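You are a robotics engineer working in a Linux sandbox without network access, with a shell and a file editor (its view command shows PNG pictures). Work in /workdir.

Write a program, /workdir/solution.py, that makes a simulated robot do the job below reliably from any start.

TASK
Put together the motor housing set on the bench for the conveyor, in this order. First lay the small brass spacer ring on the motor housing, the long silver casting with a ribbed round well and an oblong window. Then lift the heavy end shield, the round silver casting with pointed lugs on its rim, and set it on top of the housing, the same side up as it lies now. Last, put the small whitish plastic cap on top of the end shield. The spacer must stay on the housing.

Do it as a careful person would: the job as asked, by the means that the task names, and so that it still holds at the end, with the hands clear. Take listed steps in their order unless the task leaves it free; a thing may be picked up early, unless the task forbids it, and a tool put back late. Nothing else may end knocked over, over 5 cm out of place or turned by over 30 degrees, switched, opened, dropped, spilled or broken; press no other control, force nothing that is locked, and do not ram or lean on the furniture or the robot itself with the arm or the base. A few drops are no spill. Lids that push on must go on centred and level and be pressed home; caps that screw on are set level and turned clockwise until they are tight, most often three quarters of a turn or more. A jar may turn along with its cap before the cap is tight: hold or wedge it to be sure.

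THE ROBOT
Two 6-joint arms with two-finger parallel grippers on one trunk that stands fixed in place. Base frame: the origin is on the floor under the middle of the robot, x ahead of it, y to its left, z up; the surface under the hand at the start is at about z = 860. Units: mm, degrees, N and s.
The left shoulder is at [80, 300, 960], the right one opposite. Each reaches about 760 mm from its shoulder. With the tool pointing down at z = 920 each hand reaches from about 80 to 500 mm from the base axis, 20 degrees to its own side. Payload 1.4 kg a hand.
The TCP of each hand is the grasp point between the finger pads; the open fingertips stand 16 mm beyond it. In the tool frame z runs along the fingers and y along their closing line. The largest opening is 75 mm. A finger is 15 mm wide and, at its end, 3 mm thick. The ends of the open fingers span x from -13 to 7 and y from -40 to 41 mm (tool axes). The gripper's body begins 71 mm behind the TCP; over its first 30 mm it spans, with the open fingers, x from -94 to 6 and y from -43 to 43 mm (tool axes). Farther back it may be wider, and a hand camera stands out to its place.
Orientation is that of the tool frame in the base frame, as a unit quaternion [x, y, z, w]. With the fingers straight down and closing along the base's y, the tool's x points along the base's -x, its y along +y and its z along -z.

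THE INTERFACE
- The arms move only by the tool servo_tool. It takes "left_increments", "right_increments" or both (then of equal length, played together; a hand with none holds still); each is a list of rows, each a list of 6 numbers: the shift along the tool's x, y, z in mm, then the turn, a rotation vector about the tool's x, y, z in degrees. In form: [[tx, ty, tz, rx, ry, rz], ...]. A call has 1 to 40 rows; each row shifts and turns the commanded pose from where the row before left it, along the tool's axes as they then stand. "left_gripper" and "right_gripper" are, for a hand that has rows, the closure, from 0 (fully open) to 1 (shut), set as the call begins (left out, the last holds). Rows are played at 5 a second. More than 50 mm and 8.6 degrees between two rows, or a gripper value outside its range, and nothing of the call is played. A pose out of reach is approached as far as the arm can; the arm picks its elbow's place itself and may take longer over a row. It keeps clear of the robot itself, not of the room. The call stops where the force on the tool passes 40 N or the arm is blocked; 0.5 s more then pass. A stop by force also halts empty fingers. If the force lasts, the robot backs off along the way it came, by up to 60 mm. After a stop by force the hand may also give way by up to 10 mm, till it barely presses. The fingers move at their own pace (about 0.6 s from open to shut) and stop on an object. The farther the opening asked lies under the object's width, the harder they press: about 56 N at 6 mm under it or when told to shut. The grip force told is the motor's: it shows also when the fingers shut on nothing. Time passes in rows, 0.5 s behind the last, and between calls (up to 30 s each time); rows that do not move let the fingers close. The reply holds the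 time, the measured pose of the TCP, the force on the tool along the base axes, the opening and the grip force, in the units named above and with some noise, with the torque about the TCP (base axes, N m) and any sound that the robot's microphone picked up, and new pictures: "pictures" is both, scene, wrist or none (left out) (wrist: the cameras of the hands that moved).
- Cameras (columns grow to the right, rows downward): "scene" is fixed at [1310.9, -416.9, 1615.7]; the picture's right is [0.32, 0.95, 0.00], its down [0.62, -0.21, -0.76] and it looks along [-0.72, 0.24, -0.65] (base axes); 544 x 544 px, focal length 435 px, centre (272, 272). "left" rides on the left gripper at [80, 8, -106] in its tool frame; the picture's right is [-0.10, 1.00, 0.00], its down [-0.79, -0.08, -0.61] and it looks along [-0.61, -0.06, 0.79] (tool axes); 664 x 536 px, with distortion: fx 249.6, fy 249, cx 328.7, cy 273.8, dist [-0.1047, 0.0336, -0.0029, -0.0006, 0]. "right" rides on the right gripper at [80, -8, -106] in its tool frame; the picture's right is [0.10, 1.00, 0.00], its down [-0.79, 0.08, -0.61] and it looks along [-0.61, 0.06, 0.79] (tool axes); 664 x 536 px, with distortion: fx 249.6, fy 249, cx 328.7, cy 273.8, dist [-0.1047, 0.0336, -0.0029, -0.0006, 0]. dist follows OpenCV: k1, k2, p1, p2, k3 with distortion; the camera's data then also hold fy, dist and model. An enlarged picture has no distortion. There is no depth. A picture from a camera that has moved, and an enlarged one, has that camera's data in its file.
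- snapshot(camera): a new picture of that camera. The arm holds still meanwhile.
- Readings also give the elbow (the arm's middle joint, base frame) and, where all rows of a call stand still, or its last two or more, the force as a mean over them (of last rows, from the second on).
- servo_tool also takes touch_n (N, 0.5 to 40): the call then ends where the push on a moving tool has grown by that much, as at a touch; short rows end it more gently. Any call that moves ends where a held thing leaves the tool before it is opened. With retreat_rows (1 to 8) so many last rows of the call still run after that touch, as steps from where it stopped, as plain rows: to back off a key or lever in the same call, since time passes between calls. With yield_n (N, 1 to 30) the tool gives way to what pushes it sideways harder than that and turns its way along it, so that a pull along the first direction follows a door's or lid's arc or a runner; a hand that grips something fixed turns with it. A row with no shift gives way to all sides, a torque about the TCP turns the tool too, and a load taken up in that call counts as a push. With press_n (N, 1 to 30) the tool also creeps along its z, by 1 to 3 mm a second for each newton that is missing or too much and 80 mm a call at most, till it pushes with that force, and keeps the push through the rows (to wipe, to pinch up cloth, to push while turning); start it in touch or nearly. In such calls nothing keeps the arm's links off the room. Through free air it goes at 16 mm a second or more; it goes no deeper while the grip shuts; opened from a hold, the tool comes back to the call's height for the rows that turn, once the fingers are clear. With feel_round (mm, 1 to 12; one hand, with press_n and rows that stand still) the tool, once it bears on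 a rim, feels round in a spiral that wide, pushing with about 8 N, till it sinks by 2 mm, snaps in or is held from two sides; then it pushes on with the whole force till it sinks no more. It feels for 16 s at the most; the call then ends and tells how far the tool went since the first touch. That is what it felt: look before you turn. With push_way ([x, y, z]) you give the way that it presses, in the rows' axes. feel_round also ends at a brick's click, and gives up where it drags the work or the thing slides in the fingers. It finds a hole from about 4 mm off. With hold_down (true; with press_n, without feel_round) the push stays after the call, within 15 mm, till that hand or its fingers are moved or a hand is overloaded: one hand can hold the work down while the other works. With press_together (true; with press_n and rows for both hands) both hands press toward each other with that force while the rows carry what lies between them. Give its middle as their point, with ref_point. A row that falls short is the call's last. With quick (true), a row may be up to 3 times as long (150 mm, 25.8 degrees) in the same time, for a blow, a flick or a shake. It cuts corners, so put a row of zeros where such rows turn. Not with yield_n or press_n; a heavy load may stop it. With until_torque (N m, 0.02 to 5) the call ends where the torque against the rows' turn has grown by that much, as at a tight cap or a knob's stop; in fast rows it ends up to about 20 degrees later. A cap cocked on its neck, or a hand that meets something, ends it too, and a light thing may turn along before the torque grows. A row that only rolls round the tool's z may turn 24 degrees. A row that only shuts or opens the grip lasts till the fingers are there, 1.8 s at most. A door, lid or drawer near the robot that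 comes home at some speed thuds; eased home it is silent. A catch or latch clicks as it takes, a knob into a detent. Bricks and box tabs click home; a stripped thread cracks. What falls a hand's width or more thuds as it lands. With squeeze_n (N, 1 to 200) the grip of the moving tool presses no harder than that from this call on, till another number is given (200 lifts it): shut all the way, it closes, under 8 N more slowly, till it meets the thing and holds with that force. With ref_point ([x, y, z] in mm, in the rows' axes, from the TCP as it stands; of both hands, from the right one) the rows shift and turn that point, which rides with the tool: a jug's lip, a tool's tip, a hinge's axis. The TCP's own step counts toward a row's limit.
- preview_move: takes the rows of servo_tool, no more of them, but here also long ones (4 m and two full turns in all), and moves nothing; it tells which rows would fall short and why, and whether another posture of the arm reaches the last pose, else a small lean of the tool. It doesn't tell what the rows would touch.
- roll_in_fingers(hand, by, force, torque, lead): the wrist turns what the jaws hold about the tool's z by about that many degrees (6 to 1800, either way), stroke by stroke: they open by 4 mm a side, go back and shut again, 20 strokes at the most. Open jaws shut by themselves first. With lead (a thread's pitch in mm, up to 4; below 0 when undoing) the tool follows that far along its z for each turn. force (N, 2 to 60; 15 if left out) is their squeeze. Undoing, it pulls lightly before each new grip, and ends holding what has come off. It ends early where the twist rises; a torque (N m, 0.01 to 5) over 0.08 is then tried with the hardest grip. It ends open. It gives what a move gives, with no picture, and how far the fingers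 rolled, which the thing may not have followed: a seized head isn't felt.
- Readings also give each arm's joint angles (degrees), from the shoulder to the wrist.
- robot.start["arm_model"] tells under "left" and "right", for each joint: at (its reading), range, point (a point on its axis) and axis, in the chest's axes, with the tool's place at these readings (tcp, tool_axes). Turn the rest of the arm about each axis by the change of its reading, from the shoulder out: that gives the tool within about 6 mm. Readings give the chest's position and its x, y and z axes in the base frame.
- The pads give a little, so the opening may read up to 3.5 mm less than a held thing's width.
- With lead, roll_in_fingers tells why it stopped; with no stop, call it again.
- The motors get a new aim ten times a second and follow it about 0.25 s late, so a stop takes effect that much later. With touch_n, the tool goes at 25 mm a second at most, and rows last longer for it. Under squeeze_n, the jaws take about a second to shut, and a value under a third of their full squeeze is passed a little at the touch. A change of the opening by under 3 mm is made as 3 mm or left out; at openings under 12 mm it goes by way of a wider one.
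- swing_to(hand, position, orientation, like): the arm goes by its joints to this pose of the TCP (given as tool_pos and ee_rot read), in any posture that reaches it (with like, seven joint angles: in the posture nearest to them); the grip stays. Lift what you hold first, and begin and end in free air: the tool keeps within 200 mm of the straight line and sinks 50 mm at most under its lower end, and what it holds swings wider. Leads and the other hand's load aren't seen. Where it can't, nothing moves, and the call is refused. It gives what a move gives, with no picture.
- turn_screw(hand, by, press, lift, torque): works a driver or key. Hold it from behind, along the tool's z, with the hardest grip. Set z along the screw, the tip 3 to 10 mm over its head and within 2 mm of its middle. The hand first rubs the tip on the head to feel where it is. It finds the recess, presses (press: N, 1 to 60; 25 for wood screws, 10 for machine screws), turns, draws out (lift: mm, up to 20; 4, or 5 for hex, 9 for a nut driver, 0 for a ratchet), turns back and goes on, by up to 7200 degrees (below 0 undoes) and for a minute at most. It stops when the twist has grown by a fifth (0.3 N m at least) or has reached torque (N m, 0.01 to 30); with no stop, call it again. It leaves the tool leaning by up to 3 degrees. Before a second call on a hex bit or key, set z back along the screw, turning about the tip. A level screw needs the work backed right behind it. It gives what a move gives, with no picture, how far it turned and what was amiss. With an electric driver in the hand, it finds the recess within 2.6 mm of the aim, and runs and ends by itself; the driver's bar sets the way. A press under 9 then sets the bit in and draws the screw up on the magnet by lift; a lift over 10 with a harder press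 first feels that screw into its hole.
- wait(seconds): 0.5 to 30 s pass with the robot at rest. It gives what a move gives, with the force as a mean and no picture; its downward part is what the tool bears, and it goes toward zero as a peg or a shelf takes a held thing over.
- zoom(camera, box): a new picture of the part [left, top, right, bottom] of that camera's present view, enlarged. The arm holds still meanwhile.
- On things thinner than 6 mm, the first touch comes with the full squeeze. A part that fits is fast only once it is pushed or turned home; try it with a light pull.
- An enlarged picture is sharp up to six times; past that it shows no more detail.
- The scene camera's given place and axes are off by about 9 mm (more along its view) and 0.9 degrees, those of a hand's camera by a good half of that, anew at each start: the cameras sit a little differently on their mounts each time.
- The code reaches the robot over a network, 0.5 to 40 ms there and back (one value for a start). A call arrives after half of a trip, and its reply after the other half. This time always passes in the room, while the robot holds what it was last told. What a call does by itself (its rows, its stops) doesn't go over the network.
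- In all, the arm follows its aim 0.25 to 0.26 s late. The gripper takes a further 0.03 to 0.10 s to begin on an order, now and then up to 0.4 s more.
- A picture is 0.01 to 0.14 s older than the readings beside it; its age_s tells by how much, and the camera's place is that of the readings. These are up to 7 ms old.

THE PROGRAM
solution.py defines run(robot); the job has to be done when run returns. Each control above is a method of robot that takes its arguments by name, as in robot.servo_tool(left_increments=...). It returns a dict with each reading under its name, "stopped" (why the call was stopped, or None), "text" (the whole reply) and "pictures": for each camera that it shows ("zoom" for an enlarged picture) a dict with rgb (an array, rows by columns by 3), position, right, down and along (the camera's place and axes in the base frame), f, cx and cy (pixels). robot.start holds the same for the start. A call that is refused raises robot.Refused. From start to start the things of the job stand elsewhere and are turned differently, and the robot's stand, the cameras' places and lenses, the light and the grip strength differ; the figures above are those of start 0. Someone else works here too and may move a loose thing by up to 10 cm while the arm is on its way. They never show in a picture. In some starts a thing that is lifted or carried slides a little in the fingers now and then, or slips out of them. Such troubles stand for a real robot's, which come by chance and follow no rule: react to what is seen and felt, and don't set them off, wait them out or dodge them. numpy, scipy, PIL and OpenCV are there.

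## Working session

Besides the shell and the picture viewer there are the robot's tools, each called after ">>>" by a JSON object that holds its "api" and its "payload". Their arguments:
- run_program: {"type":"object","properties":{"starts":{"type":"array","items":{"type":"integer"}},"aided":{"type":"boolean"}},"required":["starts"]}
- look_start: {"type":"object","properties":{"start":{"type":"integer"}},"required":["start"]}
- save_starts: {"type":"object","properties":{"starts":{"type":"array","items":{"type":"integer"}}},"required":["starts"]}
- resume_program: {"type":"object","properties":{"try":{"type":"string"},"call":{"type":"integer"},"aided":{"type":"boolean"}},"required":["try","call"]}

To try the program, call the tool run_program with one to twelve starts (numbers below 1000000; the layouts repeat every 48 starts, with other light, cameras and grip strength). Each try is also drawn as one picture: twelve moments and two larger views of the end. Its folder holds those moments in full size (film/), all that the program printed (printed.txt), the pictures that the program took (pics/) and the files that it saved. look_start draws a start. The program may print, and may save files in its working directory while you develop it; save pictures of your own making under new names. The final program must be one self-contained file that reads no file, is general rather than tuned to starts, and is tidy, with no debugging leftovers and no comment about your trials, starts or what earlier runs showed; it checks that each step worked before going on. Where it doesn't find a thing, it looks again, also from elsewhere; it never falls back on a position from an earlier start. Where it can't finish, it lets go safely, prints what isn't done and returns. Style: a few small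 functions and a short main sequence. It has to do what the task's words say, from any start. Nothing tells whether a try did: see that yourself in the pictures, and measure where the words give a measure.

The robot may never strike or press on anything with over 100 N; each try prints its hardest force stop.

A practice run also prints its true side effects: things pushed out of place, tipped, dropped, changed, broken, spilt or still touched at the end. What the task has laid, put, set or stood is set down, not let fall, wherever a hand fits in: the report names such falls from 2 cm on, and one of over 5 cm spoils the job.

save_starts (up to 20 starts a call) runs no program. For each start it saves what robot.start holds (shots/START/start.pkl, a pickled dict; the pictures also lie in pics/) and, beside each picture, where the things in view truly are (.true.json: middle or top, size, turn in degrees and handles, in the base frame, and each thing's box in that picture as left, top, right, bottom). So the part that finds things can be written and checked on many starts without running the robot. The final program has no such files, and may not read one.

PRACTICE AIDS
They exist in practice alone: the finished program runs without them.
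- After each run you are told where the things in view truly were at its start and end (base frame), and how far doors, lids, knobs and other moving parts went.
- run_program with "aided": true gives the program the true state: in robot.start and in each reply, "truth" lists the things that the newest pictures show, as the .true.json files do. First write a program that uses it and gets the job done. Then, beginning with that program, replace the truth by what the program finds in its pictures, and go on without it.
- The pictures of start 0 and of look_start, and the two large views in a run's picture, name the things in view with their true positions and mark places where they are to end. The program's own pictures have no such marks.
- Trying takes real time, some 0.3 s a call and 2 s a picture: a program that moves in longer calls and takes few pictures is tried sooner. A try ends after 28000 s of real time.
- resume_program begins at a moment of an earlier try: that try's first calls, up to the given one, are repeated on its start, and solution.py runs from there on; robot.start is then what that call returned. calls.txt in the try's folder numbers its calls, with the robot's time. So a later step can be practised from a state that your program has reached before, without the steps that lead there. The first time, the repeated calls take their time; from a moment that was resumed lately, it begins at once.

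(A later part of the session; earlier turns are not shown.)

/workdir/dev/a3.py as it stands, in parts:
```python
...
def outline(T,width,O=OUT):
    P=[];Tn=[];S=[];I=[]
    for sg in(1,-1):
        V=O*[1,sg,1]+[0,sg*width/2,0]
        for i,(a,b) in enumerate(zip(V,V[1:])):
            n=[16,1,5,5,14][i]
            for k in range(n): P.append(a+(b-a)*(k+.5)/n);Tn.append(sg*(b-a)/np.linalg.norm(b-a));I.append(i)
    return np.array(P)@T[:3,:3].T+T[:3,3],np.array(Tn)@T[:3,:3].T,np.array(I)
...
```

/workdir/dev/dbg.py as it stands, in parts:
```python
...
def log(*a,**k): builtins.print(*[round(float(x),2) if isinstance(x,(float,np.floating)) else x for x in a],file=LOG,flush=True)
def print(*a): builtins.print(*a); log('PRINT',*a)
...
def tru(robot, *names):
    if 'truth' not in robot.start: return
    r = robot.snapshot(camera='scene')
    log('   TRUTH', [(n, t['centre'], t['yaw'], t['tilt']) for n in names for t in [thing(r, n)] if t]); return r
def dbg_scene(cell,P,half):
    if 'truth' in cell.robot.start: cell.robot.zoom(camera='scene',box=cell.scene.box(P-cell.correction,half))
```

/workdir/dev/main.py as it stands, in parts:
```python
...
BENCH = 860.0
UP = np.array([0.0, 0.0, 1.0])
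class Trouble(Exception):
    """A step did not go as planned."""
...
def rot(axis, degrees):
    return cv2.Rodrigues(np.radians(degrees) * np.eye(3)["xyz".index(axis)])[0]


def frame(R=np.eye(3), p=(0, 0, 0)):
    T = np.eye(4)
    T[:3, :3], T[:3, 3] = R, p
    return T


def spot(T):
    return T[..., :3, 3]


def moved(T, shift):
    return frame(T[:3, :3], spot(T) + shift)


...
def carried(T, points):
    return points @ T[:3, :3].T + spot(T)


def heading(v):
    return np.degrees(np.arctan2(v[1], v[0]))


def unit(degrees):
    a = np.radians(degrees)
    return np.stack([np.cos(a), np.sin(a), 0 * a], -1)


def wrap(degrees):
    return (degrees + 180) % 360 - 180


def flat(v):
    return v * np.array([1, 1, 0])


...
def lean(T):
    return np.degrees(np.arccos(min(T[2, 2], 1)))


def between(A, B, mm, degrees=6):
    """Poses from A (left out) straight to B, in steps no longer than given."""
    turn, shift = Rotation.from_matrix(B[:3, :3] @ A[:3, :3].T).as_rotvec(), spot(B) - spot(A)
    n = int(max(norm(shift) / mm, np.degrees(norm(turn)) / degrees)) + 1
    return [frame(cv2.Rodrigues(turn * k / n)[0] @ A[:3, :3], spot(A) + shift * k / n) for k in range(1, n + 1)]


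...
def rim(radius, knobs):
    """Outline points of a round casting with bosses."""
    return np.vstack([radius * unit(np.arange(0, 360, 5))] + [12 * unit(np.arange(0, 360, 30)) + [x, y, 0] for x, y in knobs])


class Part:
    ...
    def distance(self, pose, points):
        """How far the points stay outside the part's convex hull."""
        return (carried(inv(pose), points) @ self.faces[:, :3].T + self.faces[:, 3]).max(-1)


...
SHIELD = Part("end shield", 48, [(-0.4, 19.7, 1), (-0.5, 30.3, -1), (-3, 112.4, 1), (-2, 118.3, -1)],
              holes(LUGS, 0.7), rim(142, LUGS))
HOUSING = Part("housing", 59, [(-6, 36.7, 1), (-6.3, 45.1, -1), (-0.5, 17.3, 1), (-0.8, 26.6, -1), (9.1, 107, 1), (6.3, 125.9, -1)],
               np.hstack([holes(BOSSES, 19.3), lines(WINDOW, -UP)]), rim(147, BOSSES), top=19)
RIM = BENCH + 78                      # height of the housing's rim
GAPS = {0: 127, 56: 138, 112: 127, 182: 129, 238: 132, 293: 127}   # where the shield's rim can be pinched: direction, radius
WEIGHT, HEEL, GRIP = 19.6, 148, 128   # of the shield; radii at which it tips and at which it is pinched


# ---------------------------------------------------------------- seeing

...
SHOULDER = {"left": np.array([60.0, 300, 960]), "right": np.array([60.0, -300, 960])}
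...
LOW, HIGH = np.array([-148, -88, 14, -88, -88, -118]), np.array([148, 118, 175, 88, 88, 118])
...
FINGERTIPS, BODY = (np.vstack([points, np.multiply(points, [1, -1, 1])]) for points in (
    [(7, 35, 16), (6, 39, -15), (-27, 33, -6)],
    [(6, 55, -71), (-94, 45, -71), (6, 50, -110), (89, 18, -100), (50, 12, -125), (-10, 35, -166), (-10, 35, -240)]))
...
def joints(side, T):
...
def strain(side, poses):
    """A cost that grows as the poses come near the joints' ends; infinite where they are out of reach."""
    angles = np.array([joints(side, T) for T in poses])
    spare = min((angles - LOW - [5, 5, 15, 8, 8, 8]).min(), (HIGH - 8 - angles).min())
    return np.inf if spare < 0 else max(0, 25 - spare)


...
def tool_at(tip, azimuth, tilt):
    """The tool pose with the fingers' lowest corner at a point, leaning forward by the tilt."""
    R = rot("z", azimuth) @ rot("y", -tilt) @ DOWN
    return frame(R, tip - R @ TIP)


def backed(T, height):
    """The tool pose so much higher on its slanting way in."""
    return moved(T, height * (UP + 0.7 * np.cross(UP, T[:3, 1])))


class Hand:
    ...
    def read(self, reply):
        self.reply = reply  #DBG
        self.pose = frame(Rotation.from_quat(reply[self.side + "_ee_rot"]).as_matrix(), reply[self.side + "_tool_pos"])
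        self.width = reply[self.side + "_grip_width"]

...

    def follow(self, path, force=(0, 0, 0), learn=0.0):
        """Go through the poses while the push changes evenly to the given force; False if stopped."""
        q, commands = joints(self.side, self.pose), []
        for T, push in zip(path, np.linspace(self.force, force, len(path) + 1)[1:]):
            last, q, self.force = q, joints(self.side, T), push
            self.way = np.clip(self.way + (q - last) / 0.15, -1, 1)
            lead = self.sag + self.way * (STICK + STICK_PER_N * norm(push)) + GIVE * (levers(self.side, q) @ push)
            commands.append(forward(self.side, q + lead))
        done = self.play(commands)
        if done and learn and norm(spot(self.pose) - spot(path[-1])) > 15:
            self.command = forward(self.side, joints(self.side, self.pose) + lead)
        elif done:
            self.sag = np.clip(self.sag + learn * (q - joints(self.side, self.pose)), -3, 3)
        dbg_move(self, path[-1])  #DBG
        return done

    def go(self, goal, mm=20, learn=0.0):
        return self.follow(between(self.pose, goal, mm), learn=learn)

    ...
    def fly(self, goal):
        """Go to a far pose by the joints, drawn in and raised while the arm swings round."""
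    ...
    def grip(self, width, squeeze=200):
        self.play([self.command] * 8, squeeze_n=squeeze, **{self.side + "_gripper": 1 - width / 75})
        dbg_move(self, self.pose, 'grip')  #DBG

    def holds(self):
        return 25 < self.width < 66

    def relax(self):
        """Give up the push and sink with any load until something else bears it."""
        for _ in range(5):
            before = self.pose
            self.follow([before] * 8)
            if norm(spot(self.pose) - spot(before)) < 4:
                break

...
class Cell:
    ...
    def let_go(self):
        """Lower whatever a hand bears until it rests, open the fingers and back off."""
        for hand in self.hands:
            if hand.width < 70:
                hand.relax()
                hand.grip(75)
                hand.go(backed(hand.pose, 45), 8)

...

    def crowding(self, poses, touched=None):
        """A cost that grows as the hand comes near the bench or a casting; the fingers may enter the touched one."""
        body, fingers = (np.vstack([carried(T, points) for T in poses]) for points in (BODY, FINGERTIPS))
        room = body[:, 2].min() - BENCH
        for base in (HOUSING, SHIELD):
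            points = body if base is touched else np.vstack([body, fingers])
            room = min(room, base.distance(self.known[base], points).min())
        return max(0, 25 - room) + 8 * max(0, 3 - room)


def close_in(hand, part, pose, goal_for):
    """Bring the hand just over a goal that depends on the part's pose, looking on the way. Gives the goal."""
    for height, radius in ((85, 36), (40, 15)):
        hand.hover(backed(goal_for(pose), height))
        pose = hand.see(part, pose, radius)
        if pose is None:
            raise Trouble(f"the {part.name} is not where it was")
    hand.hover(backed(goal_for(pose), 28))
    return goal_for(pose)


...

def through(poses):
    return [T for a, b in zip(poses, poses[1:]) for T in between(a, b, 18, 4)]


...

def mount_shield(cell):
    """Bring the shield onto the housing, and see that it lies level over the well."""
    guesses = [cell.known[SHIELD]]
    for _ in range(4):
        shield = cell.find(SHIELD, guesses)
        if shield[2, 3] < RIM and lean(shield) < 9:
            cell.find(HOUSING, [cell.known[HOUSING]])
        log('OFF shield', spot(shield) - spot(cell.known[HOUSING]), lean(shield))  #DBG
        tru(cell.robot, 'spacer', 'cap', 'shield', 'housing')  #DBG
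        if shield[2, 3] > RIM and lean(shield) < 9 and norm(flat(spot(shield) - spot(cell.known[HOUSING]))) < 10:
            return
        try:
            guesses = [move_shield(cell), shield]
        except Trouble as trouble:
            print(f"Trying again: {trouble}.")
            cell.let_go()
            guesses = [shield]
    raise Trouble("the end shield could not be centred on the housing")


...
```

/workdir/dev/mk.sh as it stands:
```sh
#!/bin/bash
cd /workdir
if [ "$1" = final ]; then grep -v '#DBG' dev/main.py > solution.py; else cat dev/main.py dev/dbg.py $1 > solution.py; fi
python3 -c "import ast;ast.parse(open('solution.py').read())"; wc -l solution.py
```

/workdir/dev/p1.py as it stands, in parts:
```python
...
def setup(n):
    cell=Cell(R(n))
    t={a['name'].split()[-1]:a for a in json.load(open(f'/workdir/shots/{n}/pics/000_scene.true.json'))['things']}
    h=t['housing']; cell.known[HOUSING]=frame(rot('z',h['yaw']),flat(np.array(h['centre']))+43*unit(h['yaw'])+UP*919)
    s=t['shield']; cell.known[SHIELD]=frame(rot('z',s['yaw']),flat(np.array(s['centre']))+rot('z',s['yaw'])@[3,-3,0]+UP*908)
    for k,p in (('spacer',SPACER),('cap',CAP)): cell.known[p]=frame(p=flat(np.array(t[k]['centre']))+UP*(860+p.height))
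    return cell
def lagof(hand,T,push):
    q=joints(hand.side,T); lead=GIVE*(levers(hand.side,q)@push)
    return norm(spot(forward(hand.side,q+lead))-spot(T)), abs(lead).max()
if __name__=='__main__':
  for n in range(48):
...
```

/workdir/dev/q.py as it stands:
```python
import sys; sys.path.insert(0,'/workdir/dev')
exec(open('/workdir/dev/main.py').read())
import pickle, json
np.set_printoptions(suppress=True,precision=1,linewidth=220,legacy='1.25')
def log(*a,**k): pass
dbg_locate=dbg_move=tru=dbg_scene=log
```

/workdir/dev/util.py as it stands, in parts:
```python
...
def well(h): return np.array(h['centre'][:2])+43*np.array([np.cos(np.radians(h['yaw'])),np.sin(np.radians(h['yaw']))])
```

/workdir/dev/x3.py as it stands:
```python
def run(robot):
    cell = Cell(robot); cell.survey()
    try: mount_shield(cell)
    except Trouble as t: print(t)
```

View /workdir/dev/v.png

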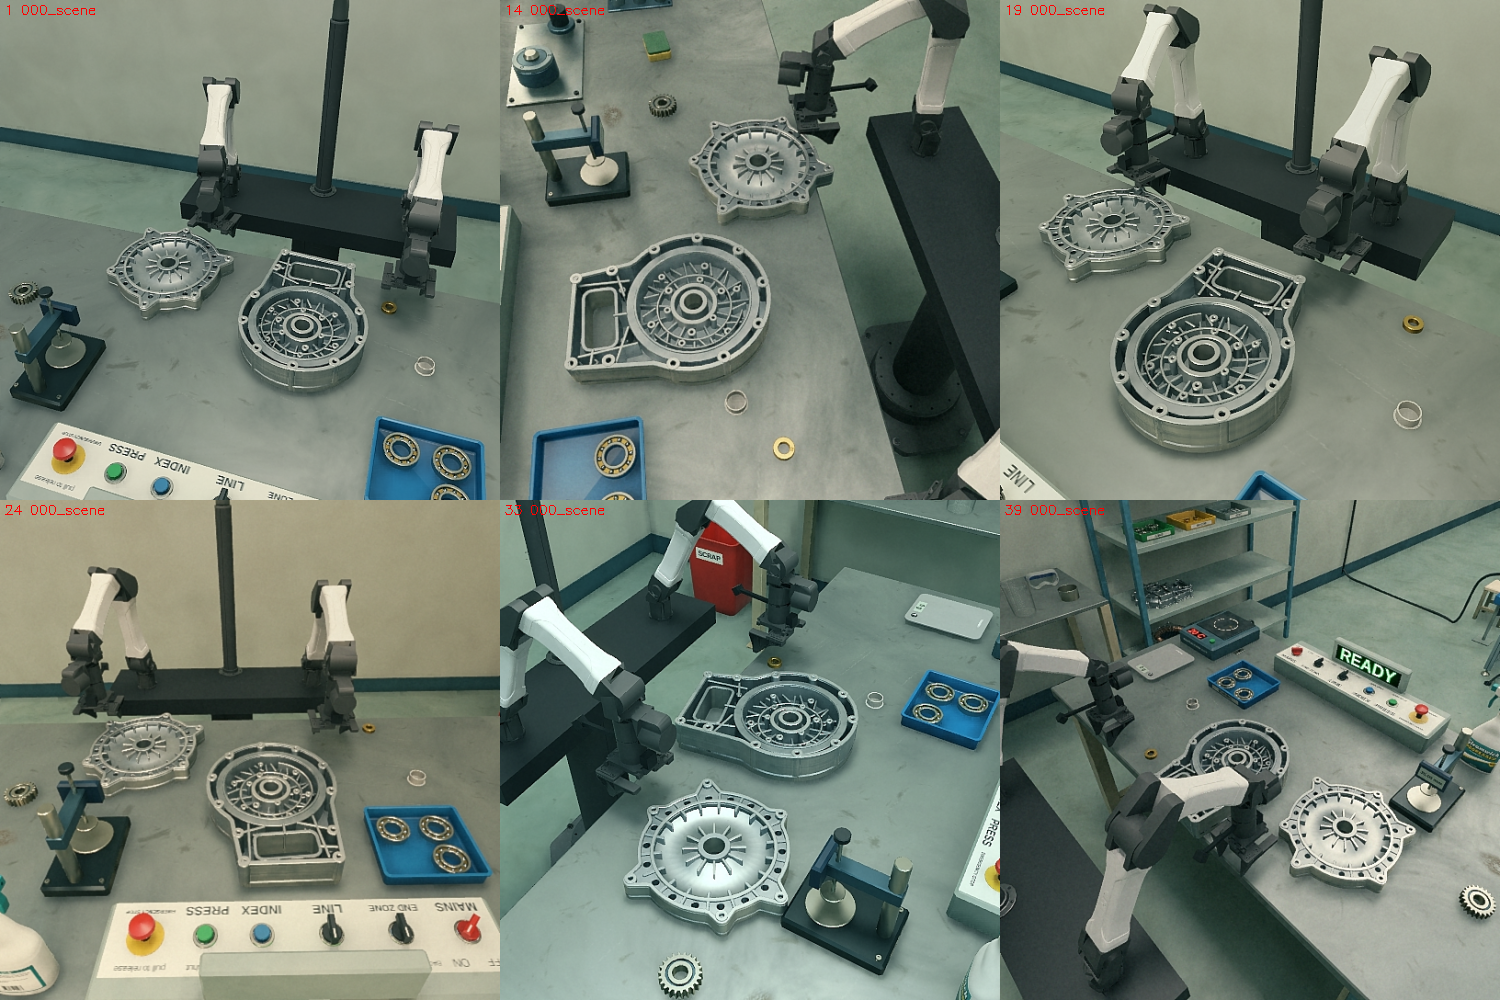

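```bash
cd /workdir; cp dev/main.py dev/main_v1.py; python3 - <<'E'
s=open('dev/main.py').read()
a=s.index('def through(poses):'); b=s.index('def mount_shield(cell):')
new='''def stance_at(gap):
    """A frame on the shield: at the foot of its rim opposite the gap (the heel), with x towards the gap."""
    return frame(rot("z", gap), -HEEL * unit(gap) - SHIELD.height * UP)


def tipped(heel, aim, angle=0):
    return frame(rot("z", aim) @ rot("y", -angle), heel)


def stepped(stance, legs):
    """Short steps along the legs. Both are: a stance, the hand's share of the weight, the drag."""
    starts = [stance] + [leg[0] for leg in legs]
    return [(T, share, drag) for start, (end, share, drag) in zip(starts, legs) for T in between(start, end, 18, 4)]


def front_lifts(stance, housing):
    """Ways to tip the shield up on its heel, draw it up to the housing and lean it on the rim."""
    heel, way = flat(spot(stance)) + UP * BENCH, heading(stance[:3, 0])
    middle, share = carried(stance, [HEEL, 0, 0]), WEIGHT * HEEL / (HEEL + GRIP)
    far_side = unit(heading(spot(housing) - middle) + 90)
    for outward, along in LANDINGS:
        landing = housing @ frame(rot("z", outward))
        end, inward = flat(carried(landing, [367, along, 0])) + UP * BENCH, heading(-landing[:3, 0])
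        aim = heading(end - heel)
        if abs(wrap(aim - way)) < 65 and abs(wrap(inward - aim)) < 20:
            steps = stepped(stance, [(tipped(heel, way, 24), share, 0), (tipped(heel, aim, 24), share, 0.4),
                                     (tipped(end, aim, 24), share + 1, 2.4), (tipped(end, inward, 24), share, 0.4),
                                     *[(tipped(end, inward, 19), share * part, 0) for part in (0.8, 0.6, 0.4, 0)]])
            stray = (heel + HEEL * unit(aim) - middle) @ far_side * np.sign(far_side[0])
            yield steps, len(steps), max(stray, -stray / 3) / 2 + abs(wrap(inward - aim)) / 3 + abs(along) / 10


def slide(stance, housing):
    """Steps that bring the level shield over the well, by moving it lengthwise and swinging it on its heel."""
    way = heading(stance[:3, 0])
    aim = way + np.degrees(np.arcsin(np.clip((spot(housing) - spot(stance)) @ unit(way + 90) / HEEL, -0.5, 0.5)))
    return stepped(stance, [(tipped(flat(spot(housing)) + UP * RIM - HEEL * unit(aim), aim), 0, FRICTION * WEIGHT)])


def back_lift(stance, housing):
    """Raise the leaning shield's back until it is level, and bring it in over the well."""
    way, overlap = heading(stance[:3, 0]), (RIM - stance[2, 3]) / stance[2, 0]
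    edge, legs = carried(stance, [overlap, 0, 0]), []
    for overhang in np.linspace(HEEL - overlap, -45, 11):
        share = WEIGHT * max(overhang, 0) / (max(overhang, 0) + GRIP)
        legs.append((tipped(edge - (HEEL - overhang) * unit(way), way), share, FRICTION * (WEIGHT - share)))
    steps = stepped(stance, legs)
    return steps + slide(legs[-1][0], housing), len(steps), 0


def stages(shield, housing, gap):
    """What can be done next with the shield pinched at the gap: steps, how many must be reached, and a cost."""
    stance = shield @ stance_at(gap)
    slope = np.degrees(np.arcsin(stance[2, 0]))
    if lean(shield) > 16.5:
        return [back_lift(stance, housing)] if slope < -0.8 * lean(shield) else []
    if lean(shield) > 9:
        return front_lifts(stance, housing) if slope > 0.8 * lean(shield) else []
    return [(slide(stance, housing), 1, 0)] if shield[2, 3] > RIM else front_lifts(stance, housing)


def pinches(cell, stance, gap, steps):
    """Cost, hand, pinch (in the stance's frame) and number of steps within reach for each way to pinch the gap."""
    for hand, side, tilt in product(cell.hands, (-90, 90), range(24, 53, 4)):
        pinch = tool_at(np.array([HEEL + GAPS[gap], 0, SHIELD.height - 18]), side, tilt)
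        way_in = [backed(stance @ pinch, height) for height in (0, 45, 90)]
        strains = [strain(hand.side, way_in)]
        for T, _, _ in steps if strains[0] < np.inf else ():
            strains.append(max(strains[-1], strain(hand.side, [T @ pinch])))
        count = np.isfinite(strains[1:]).sum()
        if count:
            yield strains[count] + tilt / 2 + 8 * (len(steps) - count) + cell.crowding(way_in), hand, pinch, count


def plan_shield(cell, shield):
    """Cost, hand, gap, pinch and steps of the best next stage. A front lift is judged with the back lift that follows."""
    plans = [(np.inf,)]
    for gap in GAPS:
        for steps, needed, effort in stages(shield, cell.known[HOUSING], gap):
            options = [option for option in pinches(cell, shield @ stance_at(gap), gap, steps) if option[3] >= needed]
            if options:
                cost, hand, pinch, count = min(options, key=first)
                after = steps[count - 1][0] @ inv(stance_at(gap))
                plans.append((cost + effort + (plan_shield(cell, after)[0] if lean(after) > 9 else 0), hand, gap, pinch, steps[:count]))
    return min(plans, key=first)


def haul(hand, path, shares, drags):
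    """Lead the hand through the poses with the push that each needs.

    An arm that stands still under a heavy share counts as blocked, so the hand pauses only under a light one.
    There it adds whatever push the drag turns out to need."""
    moves = np.diff(spot(np.array([hand.pose, *path])), axis=0)
    pushes = np.outer(shares, UP) + flat(moves) * (drags / (norm(moves, axis=1) + 0.1))[:, None]
    run, trim = [(hand.pose, push) for push in np.linspace(0, pushes[0], 5)[1:]], np.zeros(3)
    for goal, push, drag in zip(path, pushes, drags):
        run.append((goal, push))
        if push[2] > PAUSE:
            continue
        for _ in range(8):
            poses, forces = zip(*[run[round(i)] for i in np.linspace(0, len(run) - 1, min(len(run), 37))], run[-1], run[-1])
            if not hand.follow(poses, np.add(forces, trim)) or not hand.holds():
                raise Trouble("the end shield did not follow the hand")
            miss, run = flat(spot(goal) - spot(hand.pose)), run[-1:]
            trim = (trim + 0.1 * miss) * 7 / max(7, norm(trim + 0.1 * miss))
            if not drag or norm(miss) < (3 if goal is path[-1] else 15):
                break
        if drag and norm(miss) > 25:
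            raise Trouble("the end shield is stuck")


def move_shield(cell):
    """Pinch the shield's rim and bring it one stage further. Gives where it should then be."""
    shield = cell.known[SHIELD]
    plan = plan_shield(cell, shield)
    if plan[0] == np.inf:
        raise Trouble("the end shield is out of reach")
    _, hand, gap, pinch, steps = plan
    log('PLAN shield', plan[0], hand.side, 'gap', gap, 'tilt', np.degrees(np.arccos(-pinch[2, 2])), 'steps', len(steps), 'end', spot(steps[-1][0] @ inv(stance_at(gap))))  #DBG
    stances, shares, drags = zip(*steps)
    stance = shield @ stance_at(gap)
    hand.fly(backed(stance @ pinch, 150))
    hand.go(moved(close_in(hand, SHIELD, shield, lambda pose: pose @ stance_at(gap) @ pinch), -6 * UP), 6)
    hand.grip(0)
    dbg_scene(cell, spot(hand.pose), 110)  #DBG
    if not hand.holds():
        raise Trouble("the fingers missed the end shield's rim")
    offset = spot(hand.pose) - spot(stance @ pinch)
    grasp = inv(stance) @ moved(hand.pose, -offset)
    haul(hand, [moved(T @ grasp, offset) for T in stances], shares, drags)
    tru(cell.robot, 'spacer', 'shield', 'housing')  #DBG
    hand.relax()
    reached = moved(hand.pose, -offset) @ inv(stance_at(gap) @ grasp)
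    cell.let_go()
    return reached


'''
s=s[:a]+new+s[b:]
s=s.replace('''WEIGHT, HEEL, GRIP = 19.6, 148, 128   # of the shield; radii at which it tips and at which it is pinched
''','''WEIGHT, HEEL, GRIP = 19.6, 148, 128   # of the shield; radii at which it tips and at which it is pinched
FRICTION, PAUSE = 0.23, 4
LANDINGS = [*product(range(-100, 106, 5), [0]), (-100, -30), (-100, -60), (106, 30), (106, 60)]   # on the housing's edge: outward direction, offset
''')
s=s.replace('''    def follow(self, path, force=(0, 0, 0), learn=0.0):
        """Go through the poses while the push changes evenly to the given force; False if stopped."""
        q, commands = joints(self.side, self.pose), []
        for T, push in zip(path, np.linspace(self.force, force, len(path) + 1)[1:]):''','''    def follow(self, path, pushes=None, learn=0.0):
        """Go through the poses with a push for each, or else giving up any push; False if stopped."""
        q, commands = joints(self.side, self.pose), []
        for T, push in zip(path, np.linspace(self.force, 0, len(path) + 1)[1:] if pushes is None else pushes):''')
s=s.replace('''    def crowding(self, poses, touched=None):
        """A cost that grows as the hand comes near the bench or a casting; the fingers may enter the touched one."""''','''    def crowding(self, poses, touched=None, bases=(HOUSING, SHIELD)):
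        """A cost that grows as the hand comes near the bench or a casting; the fingers may enter the touched one."""''')
s=s.replace('''        for base in (HOUSING, SHIELD):
            points = body if''','''        for base in bases:
            points = body if''')
s=s.replace('cell.crowding(way_in), hand, pinch, count','cell.crowding(way_in, bases=[HOUSING]), hand, pinch, count')
s=s.replace("for _ in range(4):\n        shield = cell.find","for _ in range(6):\n        shield = cell.find")
open('dev/main.py','w').write(s)
p=open('dev/p1.py').read()
p=p[:p.index("if __name__")]+'''def chain(cell):
    out=[]
    for k in range(5):
        S0=cell.known[SHIELD]
        plan=plan_shield(cell,S0)
        if plan[0]==np.inf: out.append('FAIL'); break
        cost,hand,gap,pinch,steps=plan
        L=np.max([lagof(hand,T@pinch,UP*s) for T,s,d in steps],0)
        r=max(norm(flat(spot(T@pinch)-SHOULDER[hand.side])) for T,_,_ in steps)
        S=steps[-1][0]@inv(stance_at(gap))
        way=heading((S0@stance_at(gap))[:3,0]); turn=wrap(heading(steps[-1][0][:3,0])-way)
        out.append(f"{hand.side[0]} c{cost:.0f} g{gap} way{way:.0f}{turn:+.0f} n{len(steps)} r{r:.0f} t{np.degrees(np.arccos(-pinch[2,2])):.0f} lag{L[0]:.0f}/{L[1]:.0f} off{norm(flat(spot(S)-spot(cell.known[HOUSING]))):.0f}")
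        cell.known[SHIELD]=S
        if lean(S)<9 and norm(flat(spot(S)-spot(cell.known[HOUSING])))<10: break
    return ' | '.join(out)
def one(n):
    import time; t=time.time(); s=chain(setup(n)); return f"{n} {s} ({time.time()-t:.0f}s)"
if __name__=='__main__':
    from multiprocessing import Pool
    with Pool() as P: print('\\n'.join(P.map(one,[int(a) for a in sys.argv[1:]] or range(48))))
'''
open('dev/p1.py','w').write(p)
E
nproc; time python3 dev/p1.py
```

```text
2
0 r c53 g56 way107-17 n28 r548 t44 lag91/9 off243 | r c20 g238 way-88+3 n21 r556 t40 lag59/5 off0 (0s)
1 r c68 g293 way81-1 n25 r558 t36 lag95/9 off250 | r c43 g112 way-101+22 n21 r641 t52 lag69/8 off0 (0s)
2 r c45 g56 way57+23 n29 r569 t36 lag94/9 off243 | r c18 g238 way-98+3 n21 r530 t36 lag52/5 off0 (0s)
3 r c38 g0 way78+2 n23 r505 t28 lag72/6 off245 | r c20 g182 way-98+15 n20 r561 t40 lag54/5 off0 (0s)
4 r c44 g0 way98-18 n28 r472 t40 lag77/8 off243 | r c16 g182 way-98+3 n21 r484 t32 lag43/4 off0 (0s)
5 r c47 g0 way92-6 n26 r475 t44 lag74/8 off243 | r c20 g182 way-92+3 n21 r493 t40 lag53/5 off0 (0s)
6 r c56 g112 way112-16 n26 r516 t52 lag85/9 off243 | r c24 g293 way-83+2 n21 r570 t48 lag67/6 off0 (0s)
7 r c59 g182 way92-7 n23 r546 t44 lag94/9 off245 | r c24 g0 way-97+8 n21 r587 t48 lag70/7 off0 (0s)
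8 r c50 g182 way56+19 n29 r534 t40 lag99/10 off243 | r c22 g0 way-107-3 n21 r521 t44 lag59/7 off0 (0s)
9 r c41 g182 way87+0 n21 r475 t36 lag67/6 off243 | r c20 g0 way-95-3 n21 r503 t40 lag54/5 off0 (0s)
10 r c50 g0 way68+9 n25 r581 t40 lag104/10 off243 | r c26 g182 way-101+3 n21 r584 t52 lag72/8 off0 (0s)
11 r c101 g56 way92-8 n31 r644 t52 lag126/12 off243 | r c56 g238 way-94+2 n19 r621 t52 lag78/8 off32 | l c22 g56 way86-1 n2 r582 t44 lag0/0 off0 (0s)
12 r c47 g238 way58+22 n28 r587 t40 lag105/10 off243 | r c18 g56 way-102-3 n21 r508 t36 lag51/5 off0 (0s)
13 r c44 g238 way94-14 n30 r547 t32 lag80/7 off243 | r c22 g56 way-102-3 n21 r522 t44 lag59/6 off0 (0s)
14 r c103 g0 way87-22 n29 r609 t52 lag115/12 off243 | r c59 g182 way-113+3 n20 r598 t52 lag69/8 off16 | l c40 g56 way124-5 n2 r542 t52 lag0/0 off0 (0s)
15 r c35 g238 way54+15 n27 r512 t28 lag78/7 off243 | r c15 g56 way-113-3 n21 r445 t28 lag36/3 off0 (0s)
16 r c47 g182 way91+2 n24 r484 t40 lag73/7 off243 | r c20 g0 way-89-3 n21 r489 t40 lag53/5 off0 (0s)
17 FAIL (0s)
18 r c57 g182 way100-17 n29 r576 t40 lag95/9 off243 | r c24 g0 way-99-3 n21 r561 t48 lag68/7 off0 (0s)
19 FAIL (0s)
20 r c57 g238 way58+14 n31 r584 t44 lag108/10 off243 | r c26 g56 way-110-3 n21 r560 t52 lag70/8 off0 (0s)
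21 r c51 g0 way71+19 n27 r600 t44 lag107/10 off243 | r c22 g182 way-88+3 n21 r565 t40 lag60/5 off0 (0s)
22 r c52 g0 way88+2 n24 r566 t48 lag94/9 off243 | r c23 g182 way-88+3 n21 r575 t44 lag64/6 off0 (0s)
23 r c113 g238 way54+9 n27 r611 t52 lag106/11 off243 | r c68 g56 way-119-2 n18 r550 t52 lag61/7 off48 | l c24 g56 way-121-2 n3 r589 t48 lag0/0 off0 (0s)
24 FAIL (0s)
25 r c46 g182 way70+19 n27 r558 t40 lag83/8 off243 | r c18 g0 way-93-3 n21 r498 t36 lag50/4 off0 (0s)
26 r c49 g182 way86+9 n22 r557 t40 lag86/8 off243 | r c20 g0 way-87-3 n21 r542 t40 lag59/5 off0 (0s)
27 r c42 g56 way65+5 n24 r566 t36 lag95/9 off243 | r c22 g238 way-108+3 n21 r564 t44 lag62/6 off0 (0s)
28 r c53 g238 way56+26 n27 r549 t44 lag105/10 off243 | r c20 g56 way-100-3 n21 r500 t40 lag53/6 off0 (0s)
29 r c62 g182 way92-13 n25 r525 t40 lag83/8 off250 | r c26 g0 way-103+20 n21 r618 t52 lag71/7 off0 (0s)
30 r c109 g293 way123-41 n34 r574 t40 lag100/10 off250 | r c47 g112 way-99+18 n20 r634 t52 lag71/8 off20 | l c22 g56 way-137-1 n2 r557 t44 lag0/0 off0 (0s)
31 r c43 g56 way71+14 n25 r553 t36 lag87/8 off243 | r c18 g238 way-93+3 n21 r527 t36 lag52/4 off0 (0s)
32 r c39 g182 way74+16 n28 r477 t32 lag75/7 off243 | r c17 g0 way-92-3 n21 r436 t32 lag41/4 off0 (0s)
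33 r c54 g182 way94+0 n26 r596 t52 lag113/11 off243 | r c24 g0 way-88-3 n21 r584 t48 lag73/7 off0 (0s)
34 r c42 g182 way82-2 n25 r510 t28 lag67/6 off245 | r c20 g0 way-102+8 n21 r543 t40 lag53/5 off0 (0s)
35 r c52 g182 way92-10 n24 r545 t48 lag90/9 off243 | r c22 g0 way-100-3 n21 r565 t44 lag65/6 off0 (0s)
36 r c117 g182 way92-7 n22 r651 t52 lag129/12 off243 | r c67 g0 way-97-2 n18 r620 t52 lag80/8 off48 | l c28 g182 way83+2 n3 r621 t52 lag0/0 off0 (0s)
37 r c54 g182 way92-7 n23 r524 t44 lag80/8 off243 | r c22 g0 way-97-3 n21 r560 t40 lag59/5 off0 (0s)
38 r c42 g182 way87+3 n22 r562 t36 lag89/8 off243 | r c20 g0 way-92-3 n21 r548 t40 lag58/5 off0 (0s)
39 r c59 g0 way99-5 n25 r580 t52 lag100/10 off243 | r c26 g182 way-84+3 n21 r600 t52 lag77/7 off0 (0s)
40 r c51 g112 way66+12 n27 r589 t44 lag111/10 off243 | r c24 g293 way-101+2 n21 r579 t48 lag68/7 off0 (0s)
41 r c42 g293 way97-7 n28 r490 t40 lag78/8 off243 | r c16 g112 way-91-2 n21 r485 t32 lag44/4 off0 (0s)
42 FAIL (0s)
43 r c49 g112 way111-11 n23 r492 t44 lag79/8 off243 | r c20 g293 way-79+2 n21 r519 t36 lag51/4 off0 (0s)
44 r c56 g182 way96-20 n27 r479 t40 lag78/8 off250 | r c22 g0 way-106+20 n21 r571 t44 lag57/6 off0 (0s)
45 r c39 g112 way100-7 n27 r501 t36 lag75/7 off243 | r c16 g293 way-86+2 n21 r506 t32 lag45/4 off0 (0s)
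46 r c49 g293 way103-25 n28 r515 t36 lag80/8 off243 | r c18 g112 way-103-2 n21 r508 t36 lag49/5 off0 (0s)
47 r c43 g56 way70+22 n30 r503 t32 lag69/7 off243 | r c18 g238 way-86+3 n21 r435 t36 lag45/4 off0 (0s)
real	0m6.638s
user	0m12.079s
sys	0m0.391s
```

```bash
cd /workdir; cat > dev/p2.py <<'E'
exec(open('/workdir/dev/p1.py').read().split("def chain")[0])
def spare(side,T):
    a=joints(side,T); m=np.minimum(a-LOW-[5,5,15,8,8,8],HIGH-8-a); return m.min(), m.argmin()
def best(cell,stance,gap,steps):
    o=[]
    for hand,side,tilt in product(cell.hands,(-90,90),range(24,61,4)):
        pinch=tool_at(np.array([HEEL+GAPS[gap],0,SHIELD.height-18]),side,tilt)
        P=[backed(stance@pinch,h) for h in (0,45,90)]+[T@pinch for T,_,_ in steps]
        sp=[spare(hand.side,T) for T in P]; i=int(np.argmin([s[0] for s in sp]))
        o.append((round(sp[i][0],1),'joint',int(sp[i][1]),'at',i-3,'of',len(steps),hand.side,side,tilt, 'r',round(norm(flat(spot(P[i])-SHOULDER[hand.side])))))
    return max(o),max(x for x in o if x[-3]<=52)
for n in map(int,sys.argv[1:]):
    cell=setup(n); S=cell.known[SHIELD]; H=cell.known[HOUSING]; print('LAYOUT',n)
    for gap in GAPS:
        for steps,needed,eff in stages(S,H,gap):
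            after=steps[-1][0]@inv(stance_at(gap))
            b=[(g2,best(cell,after@stance_at(g2),g2,st[:nd])[1]) for g2 in GAPS for st,nd,_ in stages(after,H,g2)]
            print(' gap',gap,'way %.0f inward %.0f eff %.0f'%(heading((S@stance_at(gap))[:3,0]),heading(steps[-1][0][:3,0]),eff),best(cell,S@stance_at(gap),gap,steps)[1],'BACK',b)
E
python3 dev/p2.py 17 19 24 42 | tr -d "'," | cut -c1-170
```

```text
LAYOUT 17
 gap 0 way 6 inward 52 eff 23 (-7.1 joint 2 at -3 of 40 left -90 52 r 810) BACK [(182 (39.8 joint 2 at 4 of 15 left 90 52 r 586))]
 gap 0 way 6 inward 57 eff 16 (-7.1 joint 2 at -3 of 35 left -90 52 r 810) BACK [(182 (22.3 joint 2 at 4 of 15 left 90 52 r 617))]
 gap 0 way 6 inward 62 eff 17 (-7.1 joint 2 at -3 of 37 left -90 52 r 810) BACK [(182 (23.4 joint 2 at 14 of 15 right 90 52 r 548))]
 gap 56 way 62 inward 62 eff 12 (-7.1 joint 2 at 28 of 34 right -90 52 r 633) BACK [(238 (25.1 joint 2 at 14 of 15 right 90 52 r 546))]
 gap 56 way 62 inward 67 eff 4 (-7.1 joint 2 at 24 of 29 right -90 52 r 643) BACK [(238 (28.6 joint 2 at 14 of 15 right 90 52 r 558))]
 gap 56 way 62 inward 72 eff 3 (-7.1 joint 2 at 19 of 30 right -90 52 r 644) BACK [(238 (29.4 joint 2 at 14 of 15 right 90 52 r 572))]
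 gap 112 way 118 inward 77 eff 35 (-7.1 joint 2 at 32 of 36 right -90 52 r 653) BACK [(293 (24.9 joint 2 at 14 of 15 right 90 52 r 590))]
 gap 112 way 118 inward 82 eff 43 (-7.1 joint 2 at 31 of 35 right -90 52 r 661) BACK [(293 (21.5 joint 2 at 14 of 15 right 90 52 r 606))]
 gap 112 way 118 inward 87 eff 59 (-7.1 joint 2 at 25 of 40 right -90 52 r 661) BACK [(293 (15.1 joint 2 at 14 of 15 right 90 52 r 623))]
LAYOUT 19
 gap 56 way 108 inward 88 eff 57 (-7.1 joint 2 at 20 of 38 right -90 52 r 658) BACK [(238 (-7.1 joint 2 at 14 of 15 right 90 52 r 638))]
 gap 112 way 164 inward 88 eff 40 (-7.1 joint 2 at 30 of 38 right -90 52 r 668) BACK [(293 (-7.1 joint 2 at 13 of 15 right 90 52 r 634))]
LAYOUT 24
 gap 112 way 15 inward 44 eff 23 (-7.1 joint 2 at -3 of 37 left -90 52 r 730) BACK [(293 (50.5 joint 2 at 14 of 15 left 90 52 r 562))]
 gap 112 way 15 inward 49 eff 13 (-7.1 joint 2 at -3 of 30 left -90 52 r 730) BACK [(293 (39.9 joint 2 at 4 of 15 left 90 52 r 588))]
 gap 112 way 15 inward 54 eff 13 (-7.1 joint 2 at -3 of 31 left -90 52 r 730) BACK [(293 (22.9 joint 2 at 4 of 15 left 90 52 r 619))]
 gap 182 way 85 inward 64 eff 16 (-7.1 joint 2 at 23 of 28 right -90 52 r 637) BACK [(0 (16.5 joint 2 at 14 of 15 right 90 52 r 561))]
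 gap 182 way 85 inward 69 eff 29 (-7.1 joint 2 at 22 of 30 right -90 52 r 654) BACK [(0 (19.7 joint 2 at 14 of 15 right 90 52 r 574))]
 gap 238 way 141 inward 79 eff 45 (-7.1 joint 2 at 29 of 34 right -90 52 r 660) BACK [(56 (22.3 joint 2 at 14 of 15 right 90 52 r 598))]
LAYOUT 42
 gap 0 way 28 inward 62 eff 17 (-7.1 joint 2 at -3 of 33 left -90 52 r 803) BACK [(182 (28.5 joint 2 at 14 of 15 right 90 52 r 544))]
 gap 0 way 28 inward 67 eff 14 (-7.1 joint 2 at -3 of 32 left -90 52 r 803) BACK [(182 (31.3 joint 2 at 14 of 15 right 90 52 r 557))]
 gap 56 way 84 inward 72 eff 8 (-7.1 joint 2 at 27 of 31 right -90 52 r 648) BACK [(238 (32.8 joint 2 at 14 of 15 right 90 52 r 569))]
 gap 56 way 84 inward 77 eff 7 (-7.1 joint 2 at 22 of 26 right -90 52 r 655) BACK [(238 (30.9 joint 2 at 14 of 15 right 90 52 r 584))]
 gap 56 way 84 inward 82 eff 22 (-7.1 joint 2 at 18 of 30 right -90 52 r 658) BACK [(238 (26.9 joint 2 at 14 of 15 right 90 52 r 601))]
 gap 112 way 140 inward 87 eff 38 (-7.1 joint 2 at 31 of 35 right -90 52 r 665) BACK [(293 (18.0 joint 2 at 14 of 15 right 90 52 r 621))]
 gap 112 way 140 inward 92 eff 50 (-7.1 joint 2 at 25 of 34 right -90 52 r 665) BACK [(293 (7.3 joint 2 at 14 of 15 right 90 52 r 639))]
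```

```bash
cd /workdir; python3 - <<'E'
s=open('dev/main.py').read()
a=s.index('def front_lifts(stance, housing):'); b=s.index('def slide(stance, housing):')
s=s[:a]+'''def front_lifts(stance, gap, housing, distance, raised, rested):
    """Ways to tip the shield up on its heel, draw the heel to a distance from the housing's edge and lower it again."""
    heel, way = flat(spot(stance)) + UP * BENCH, heading(stance[:3, 0])
    middle, share = carried(stance, [HEEL, 0, 0]), WEIGHT * HEEL / (HEEL + GRIP)
    far_side = unit(heading(spot(housing) - middle) - 90)
    walls = carried(housing, np.vstack([HOUSING.outline[::3] + UP * z for z in (-40, -10, 19)]))
    for outward, along in LANDINGS:
        landing = housing @ frame(rot("z", outward))
        end, inward = flat(carried(landing, [147 + distance, along, 0])) + UP * BENCH, heading(-landing[:3, 0])
        aim = heading(end - heel)
        swings = abs(wrap(aim - way)), abs(wrap(inward - aim))
        if max(swings) < 60:
            steps = stepped(stance, [(tipped(heel, way, raised), share, 0), (tipped(heel, aim, raised), share, 0.4),
                                     (tipped(end, aim, raised), share + raised / 24, 2.4), (tipped(end, inward, raised), share, 0.4)])
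            shields = np.array([step[0] for step in steps]) @ inv(stance_at(gap))
            strays = (spot(shields) - middle) @ far_side * np.sign(far_side[0])
            if min(SHIELD.distance(T, walls).min() for T in shields[4:]) > 5:
                steps += stepped(steps[-1][0], [(tipped(end, inward, rested), share * part, 0) for part in (0.8, 0.6, 0.4, 0)])
                yield steps, len(steps), max(strays.max() / 2, -strays.min() / 6) + sum(swings) / 6 + abs(along) / 10


'''+s[b:]
a=s.index('def stages(shield, housing, gap):'); b=s.index('def haul(')
s=s[:a]+'''def stages(shield, housing, gap, draw_up):
    """What can be done next with the shield pinched at the gap: steps, how many must be reached, and a cost."""
    stance = shield @ stance_at(gap)
    slope = np.degrees(np.arcsin(stance[2, 0]))
    if lean(shield) > 16.5:
        return [back_lift(stance, housing)] if slope < -0.8 * lean(shield) else []
    if lean(shield) > 9:
        return front_lifts(stance, gap, housing, 220, 24, 19) if slope > 0.8 * lean(shield) else []
    if shield[2, 3] > RIM:
        return [(slide(stance, housing), 1, 0)]
    return front_lifts(stance, gap, housing, *((335, 6, 0) if draw_up else (220, 24, 19)))


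def pinches(cell, shield, gap, steps):
    """Cost, hand, pinch (in the stance's frame) and number of steps within reach for each way to pinch the gap."""
    for hand, side, tilt in product(cell.hands, (-90, 90), range(24, 53, 4)):
        pinch = tool_at(np.array([HEEL + GAPS[gap], 0, SHIELD.height - 18]), side, tilt)
        way_in = [backed(shield @ stance_at(gap) @ pinch, height) for height in (0, 45, 90)]
        strains = [strain(hand.side, way_in)]
        while strains[-1] < np.inf and len(strains) <= len(steps):
            strains.append(max(strains[-1], strain(hand.side, [steps[len(strains) - 1][0] @ pinch])))
        count = np.isfinite(strains[1:]).sum()
        if count:
            room = crowding({**cell.known, SHIELD: shield}, way_in, SHIELD)
            yield strains[count] + tilt / 2 + 8 * (len(steps) - count) + room, hand, pinch, count


def plan_shield(cell, shield, draw_up=False):
    """Cost, hand, gap, pinch and steps of the best next stage; the cost includes the lifts that must follow."""
    plans = [(np.inf,)]
    for gap in GAPS:
        for steps, needed, effort in stages(shield, cell.known[HOUSING], gap, draw_up):
            options = [option for option in pinches(cell, shield, gap, steps) if option[3] >= needed]
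            if options:
                cost, hand, pinch, count = min(options, key=first)
                after = steps[count - 1][0] @ inv(stance_at(gap))
                if cost + effort < min(plans, key=first)[0]:
                    rest = plan_shield(cell, after)[0] if draw_up or lean(after) > 9 else 0
                    plans.append((cost + effort + rest, hand, gap, pinch, steps[:count]))
    return min(plans, key=first)


'''+s[b:]
s=s.replace('''    plan = plan_shield(cell, shield)
    if plan[0] == np.inf:''','''    plan = plan_shield(cell, shield)
    if plan[0] > 90 and shield[2, 3] < RIM and lean(shield) < 9:
        plan = min(plan, plan_shield(cell, shield, draw_up=True), key=first)
    if plan[0] == np.inf:''')
a=s.index('    def crowding(self'); b=s.index('def close_in(')
s=s[:a].rstrip('\n')+'''


def crowding(known, poses, touched=None):
    """A cost that grows as the hand comes near the bench or a casting; the fingers may enter the touched one."""
    body, fingers = (np.vstack([carried(T, points) for T in poses]) for points in (BODY, FINGERTIPS))
    room = body[:, 2].min() - BENCH
    for base in (HOUSING, SHIELD):
        points = body if base is touched else np.vstack([body, fingers])
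        room = min(room, base.distance(known[base], points).min())
    return max(0, 25 - room) + 8 * max(0, 3 - room)


'''+s[b:]
s=s.replace('cell.crowding(','crowding(cell.known, ')
open('dev/main.py','w').write(s)
p=open('dev/p1.py').read()
p=p.replace("        plan=plan_shield(cell,S0)\n","        plan=plan_shield(cell,S0)\n        if plan[0]>90 and S0[2,3]<RIM and lean(S0)<9: out.append('(%.0f)'%plan[0]); plan=min(plan,plan_shield(cell,S0,True),key=first)\n")
open('dev/p1.py','w').write(p)
E
time python3 dev/p1.py | cut -c1-260
```

```text
0 r c56 g56 way107-17 n28 r548 t44 lag91/9 off243 | r c20 g238 way-88+3 n21 r556 t40 lag59/5 off0 (0s)
1 r c79 g293 way81-1 n25 r558 t36 lag95/9 off250 | r c50 g112 way-101+22 n21 r641 t52 lag69/8 off0 (0s)
2 r c47 g56 way57+23 n29 r569 t36 lag94/9 off243 | r c18 g238 way-98+3 n21 r530 t36 lag52/5 off0 (0s)
3 r c39 g0 way78+2 n23 r505 t28 lag72/6 off245 | r c20 g182 way-98+15 n20 r561 t40 lag54/5 off0 (0s)
4 r c46 g0 way98-18 n28 r474 t36 lag71/7 off243 | r c16 g182 way-98+3 n21 r484 t32 lag43/4 off0 (0s)
5 r c55 g0 way92-6 n26 r475 t44 lag74/8 off243 | r c20 g182 way-92+3 n21 r493 t40 lag53/5 off0 (0s)
6 r c60 g112 way112-16 n26 r516 t52 lag85/9 off243 | r c26 g293 way-83+2 n21 r570 t48 lag67/6 off0 (0s)
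7 r c67 g182 way92-7 n23 r546 t44 lag94/9 off245 | r c24 g0 way-97+8 n21 r587 t48 lag70/7 off0 (0s)
8 r c57 g182 way56+19 n29 r535 t36 lag94/9 off243 | r c24 g0 way-107-3 n21 r521 t44 lag59/7 off0 (0s)
9 r c45 g182 way87+0 n21 r475 t36 lag67/6 off243 | r c24 g0 way-95-3 n21 r504 t36 lag50/4 off0 (0s)
10 r c58 g0 way68+9 n25 r581 t40 lag104/10 off243 | r c26 g182 way-101+3 n21 r584 t52 lag72/8 off0 (0s)
11 (102) | r c102 g56 way92-8 n31 r644 t52 lag126/12 off243 | r c56 g238 way-94+2 n19 r621 t52 lag78/8 off32 | l c22 g56 way86-1 n2 r582 t44 lag0/0 off0 (2s)
12 r c50 g238 way58+22 n27 r553 t36 lag88/8 off245 | r c18 g56 way-102+8 n21 r534 t36 lag49/5 off0 (0s)
13 r c48 g238 way94-14 n30 r547 t32 lag80/7 off243 | r c22 g56 way-102-3 n21 r522 t44 lag59/6 off0 (0s)
14 (111) | r c111 g0 way87-22 n29 r609 t52 lag115/12 off243 | r c59 g182 way-113+3 n20 r598 t52 lag69/8 off16 | l c40 g56 way124-5 n2 r542 t52 lag0/0 off0 (1s)
15 r c37 g238 way54+10 n26 r456 t28 lag67/7 off243 | r c16 g56 way-118-3 n21 r434 t32 lag39/4 off0 (0s)
16 r c53 g182 way91+2 n24 r485 t36 lag67/6 off243 | r c21 g0 way-89-3 n21 r490 t36 lag49/4 off0 (0s)
17 (inf) | r c155 g56 way62-5 n39 r564 t52 lag81/10 off334 | l c71 g56 way57+0 n21 r594 t52 lag113/11 off243 | l c29 g238 way-121+3 n21 r619 t52 lag79/7 off0 (1s)
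18 r c56 g182 way100-22 n30 r568 t36 lag87/8 off243 | r c24 g0 way-104-3 n21 r552 t48 lag66/7 off0 (0s)
19 (inf) | FAIL (0s)
20 r c60 g238 way58+14 n31 r584 t44 lag108/10 off243 | r c26 g56 way-110-3 n21 r560 t52 lag70/8 off0 (0s)
21 r c59 g0 way71+19 n27 r600 t44 lag107/10 off243 | r c22 g182 way-88+3 n21 r565 t40 lag60/5 off0 (0s)
22 r c58 g0 way88+2 n24 r566 t48 lag94/9 off243 | r c23 g182 way-88+3 n21 r575 t44 lag64/6 off0 (0s)
23 (115) | r c115 g238 way54+4 n25 r530 t52 lag71/8 off334 | l c65 g238 way58+0 n21 r590 t52 lag108/10 off243 | l c29 g56 way-124-3 n21 r619 t52 lag79/7 off0 (1s)
24 (inf) | FAIL (0s)
25 r c53 g182 way70+19 n27 r560 t36 lag77/7 off243 | r c18 g0 way-93-3 n21 r498 t36 lag50/4 off0 (0s)
26 r c53 g182 way86+9 n22 r557 t40 lag86/8 off243 | r c21 g0 way-87-3 n21 r543 t36 lag54/4 off0 (0s)
27 r c43 g56 way65+5 n24 r566 t36 lag95/9 off243 | r c22 g238 way-108+3 n21 r564 t44 lag62/6 off0 (0s)
28 r c50 g293 way111-24 n29 r529 t36 lag82/8 off243 | r c20 g112 way-94-2 n21 r522 t36 lag50/5 off0 (0s)
29 r c68 g182 way92-13 n25 r526 t36 lag76/7 off250 | r c26 g0 way-103+20 n21 r618 t52 lag71/7 off0 (0s)
30 (127) | r c127 g293 way123-41 n34 r574 t40 lag100/10 off250 | r c53 g112 way-99+18 n20 r634 t52 lag71/8 off20 | l c22 g56 way-137-1 n2 r557 t44 lag0/0 off0 (1s)
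31 r c44 g56 way71+14 n25 r553 t36 lag87/8 off243 | r c18 g238 way-93+3 n21 r527 t36 lag52/4 off0 (0s)
32 r c41 g182 way74+11 n28 r460 t32 lag63/6 off243 | r c16 g0 way-97-3 n21 r410 t32 lag40/4 off0 (0s)
33 r c57 g182 way94+0 n26 r596 t52 lag113/11 off243 | r c24 g0 way-88-3 n21 r584 t48 lag73/7 off0 (0s)
34 r c46 g182 way82-2 n24 r544 t32 lag86/8 off243 | r c19 g0 way-102-3 n21 r521 t36 lag51/5 off0 (0s)
35 r c58 g182 way92-10 n24 r545 t48 lag90/9 off243 | r c24 g0 way-100-3 n21 r565 t44 lag65/6 off0 (0s)
36 (119) | r c119 g182 way92-12 n29 r643 t52 lag117/12 off243 | r c65 g0 way-102-2 n18 r608 t52 lag77/8 off48 | l c35 g182 way78+2 n3 r629 t52 lag0/0 off0 (0s)
37 r c58 g182 way92-7 n23 r524 t44 lag80/8 off243 | r c24 g0 way-97-3 n21 r559 t44 lag64/6 off0 (0s)
38 r c46 g182 way87+3 n22 r562 t36 lag89/8 off243 | r c24 g0 way-92-3 n21 r547 t44 lag63/6 off0 (0s)
39 r c65 g0 way99-5 n25 r580 t52 lag100/10 off243 | r c26 g182 way-84+3 n21 r600 t52 lag77/7 off0 (0s)
40 r c54 g112 way66+12 n27 r589 t44 lag111/10 off243 | r c26 g293 way-101+2 n21 r579 t48 lag68/7 off0 (0s)
41 r c44 g293 way97-7 n28 r490 t40 lag78/8 off243 | r c16 g112 way-91-2 n21 r485 t32 lag44/4 off0 (0s)
42 (inf) | r c239 g56 way84-17 n41 r578 t48 lag90/9 off334 | (169) | r c169 g112 way123-41 n28 r656 t52 lag126/12 off243 | r c74 g293 way-97+1 n17 r621 t52 lag80/8 off64 | l c26 g112 way83-1 n4 r622 t52 lag0/0 off0 (1s)
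43 r c51 g112 way111-11 n23 r492 t44 lag79/8 off243 | r c20 g293 way-79+2 n21 r519 t36 lag51/4 off0 (0s)
44 r c63 g182 way96-20 n27 r480 t36 lag72/7 off250 | r c24 g0 way-106+20 n21 r571 t44 lag57/6 off0 (0s)
45 r c41 g112 way100-7 n27 r501 t36 lag75/7 off243 | r c16 g293 way-86+2 n21 r506 t32 lag45/4 off0 (0s)
46 r c52 g293 way103-25 n28 r515 t36 lag80/8 off243 | r c18 g112 way-103-2 n21 r508 t36 lag49/5 off0 (0s)
47 r c46 g56 way70+22 n30 r503 t32 lag69/7 off243 | r c18 g238 way-86+3 n21 r435 t36 lag45/4 off0 (0s)
real	0m10.032s
user	0m17.691s
sys	0m0.295s
```

```bash
cd /workdir; dev/mk.sh dev/x3.py
```

```text
881 solution.py
```

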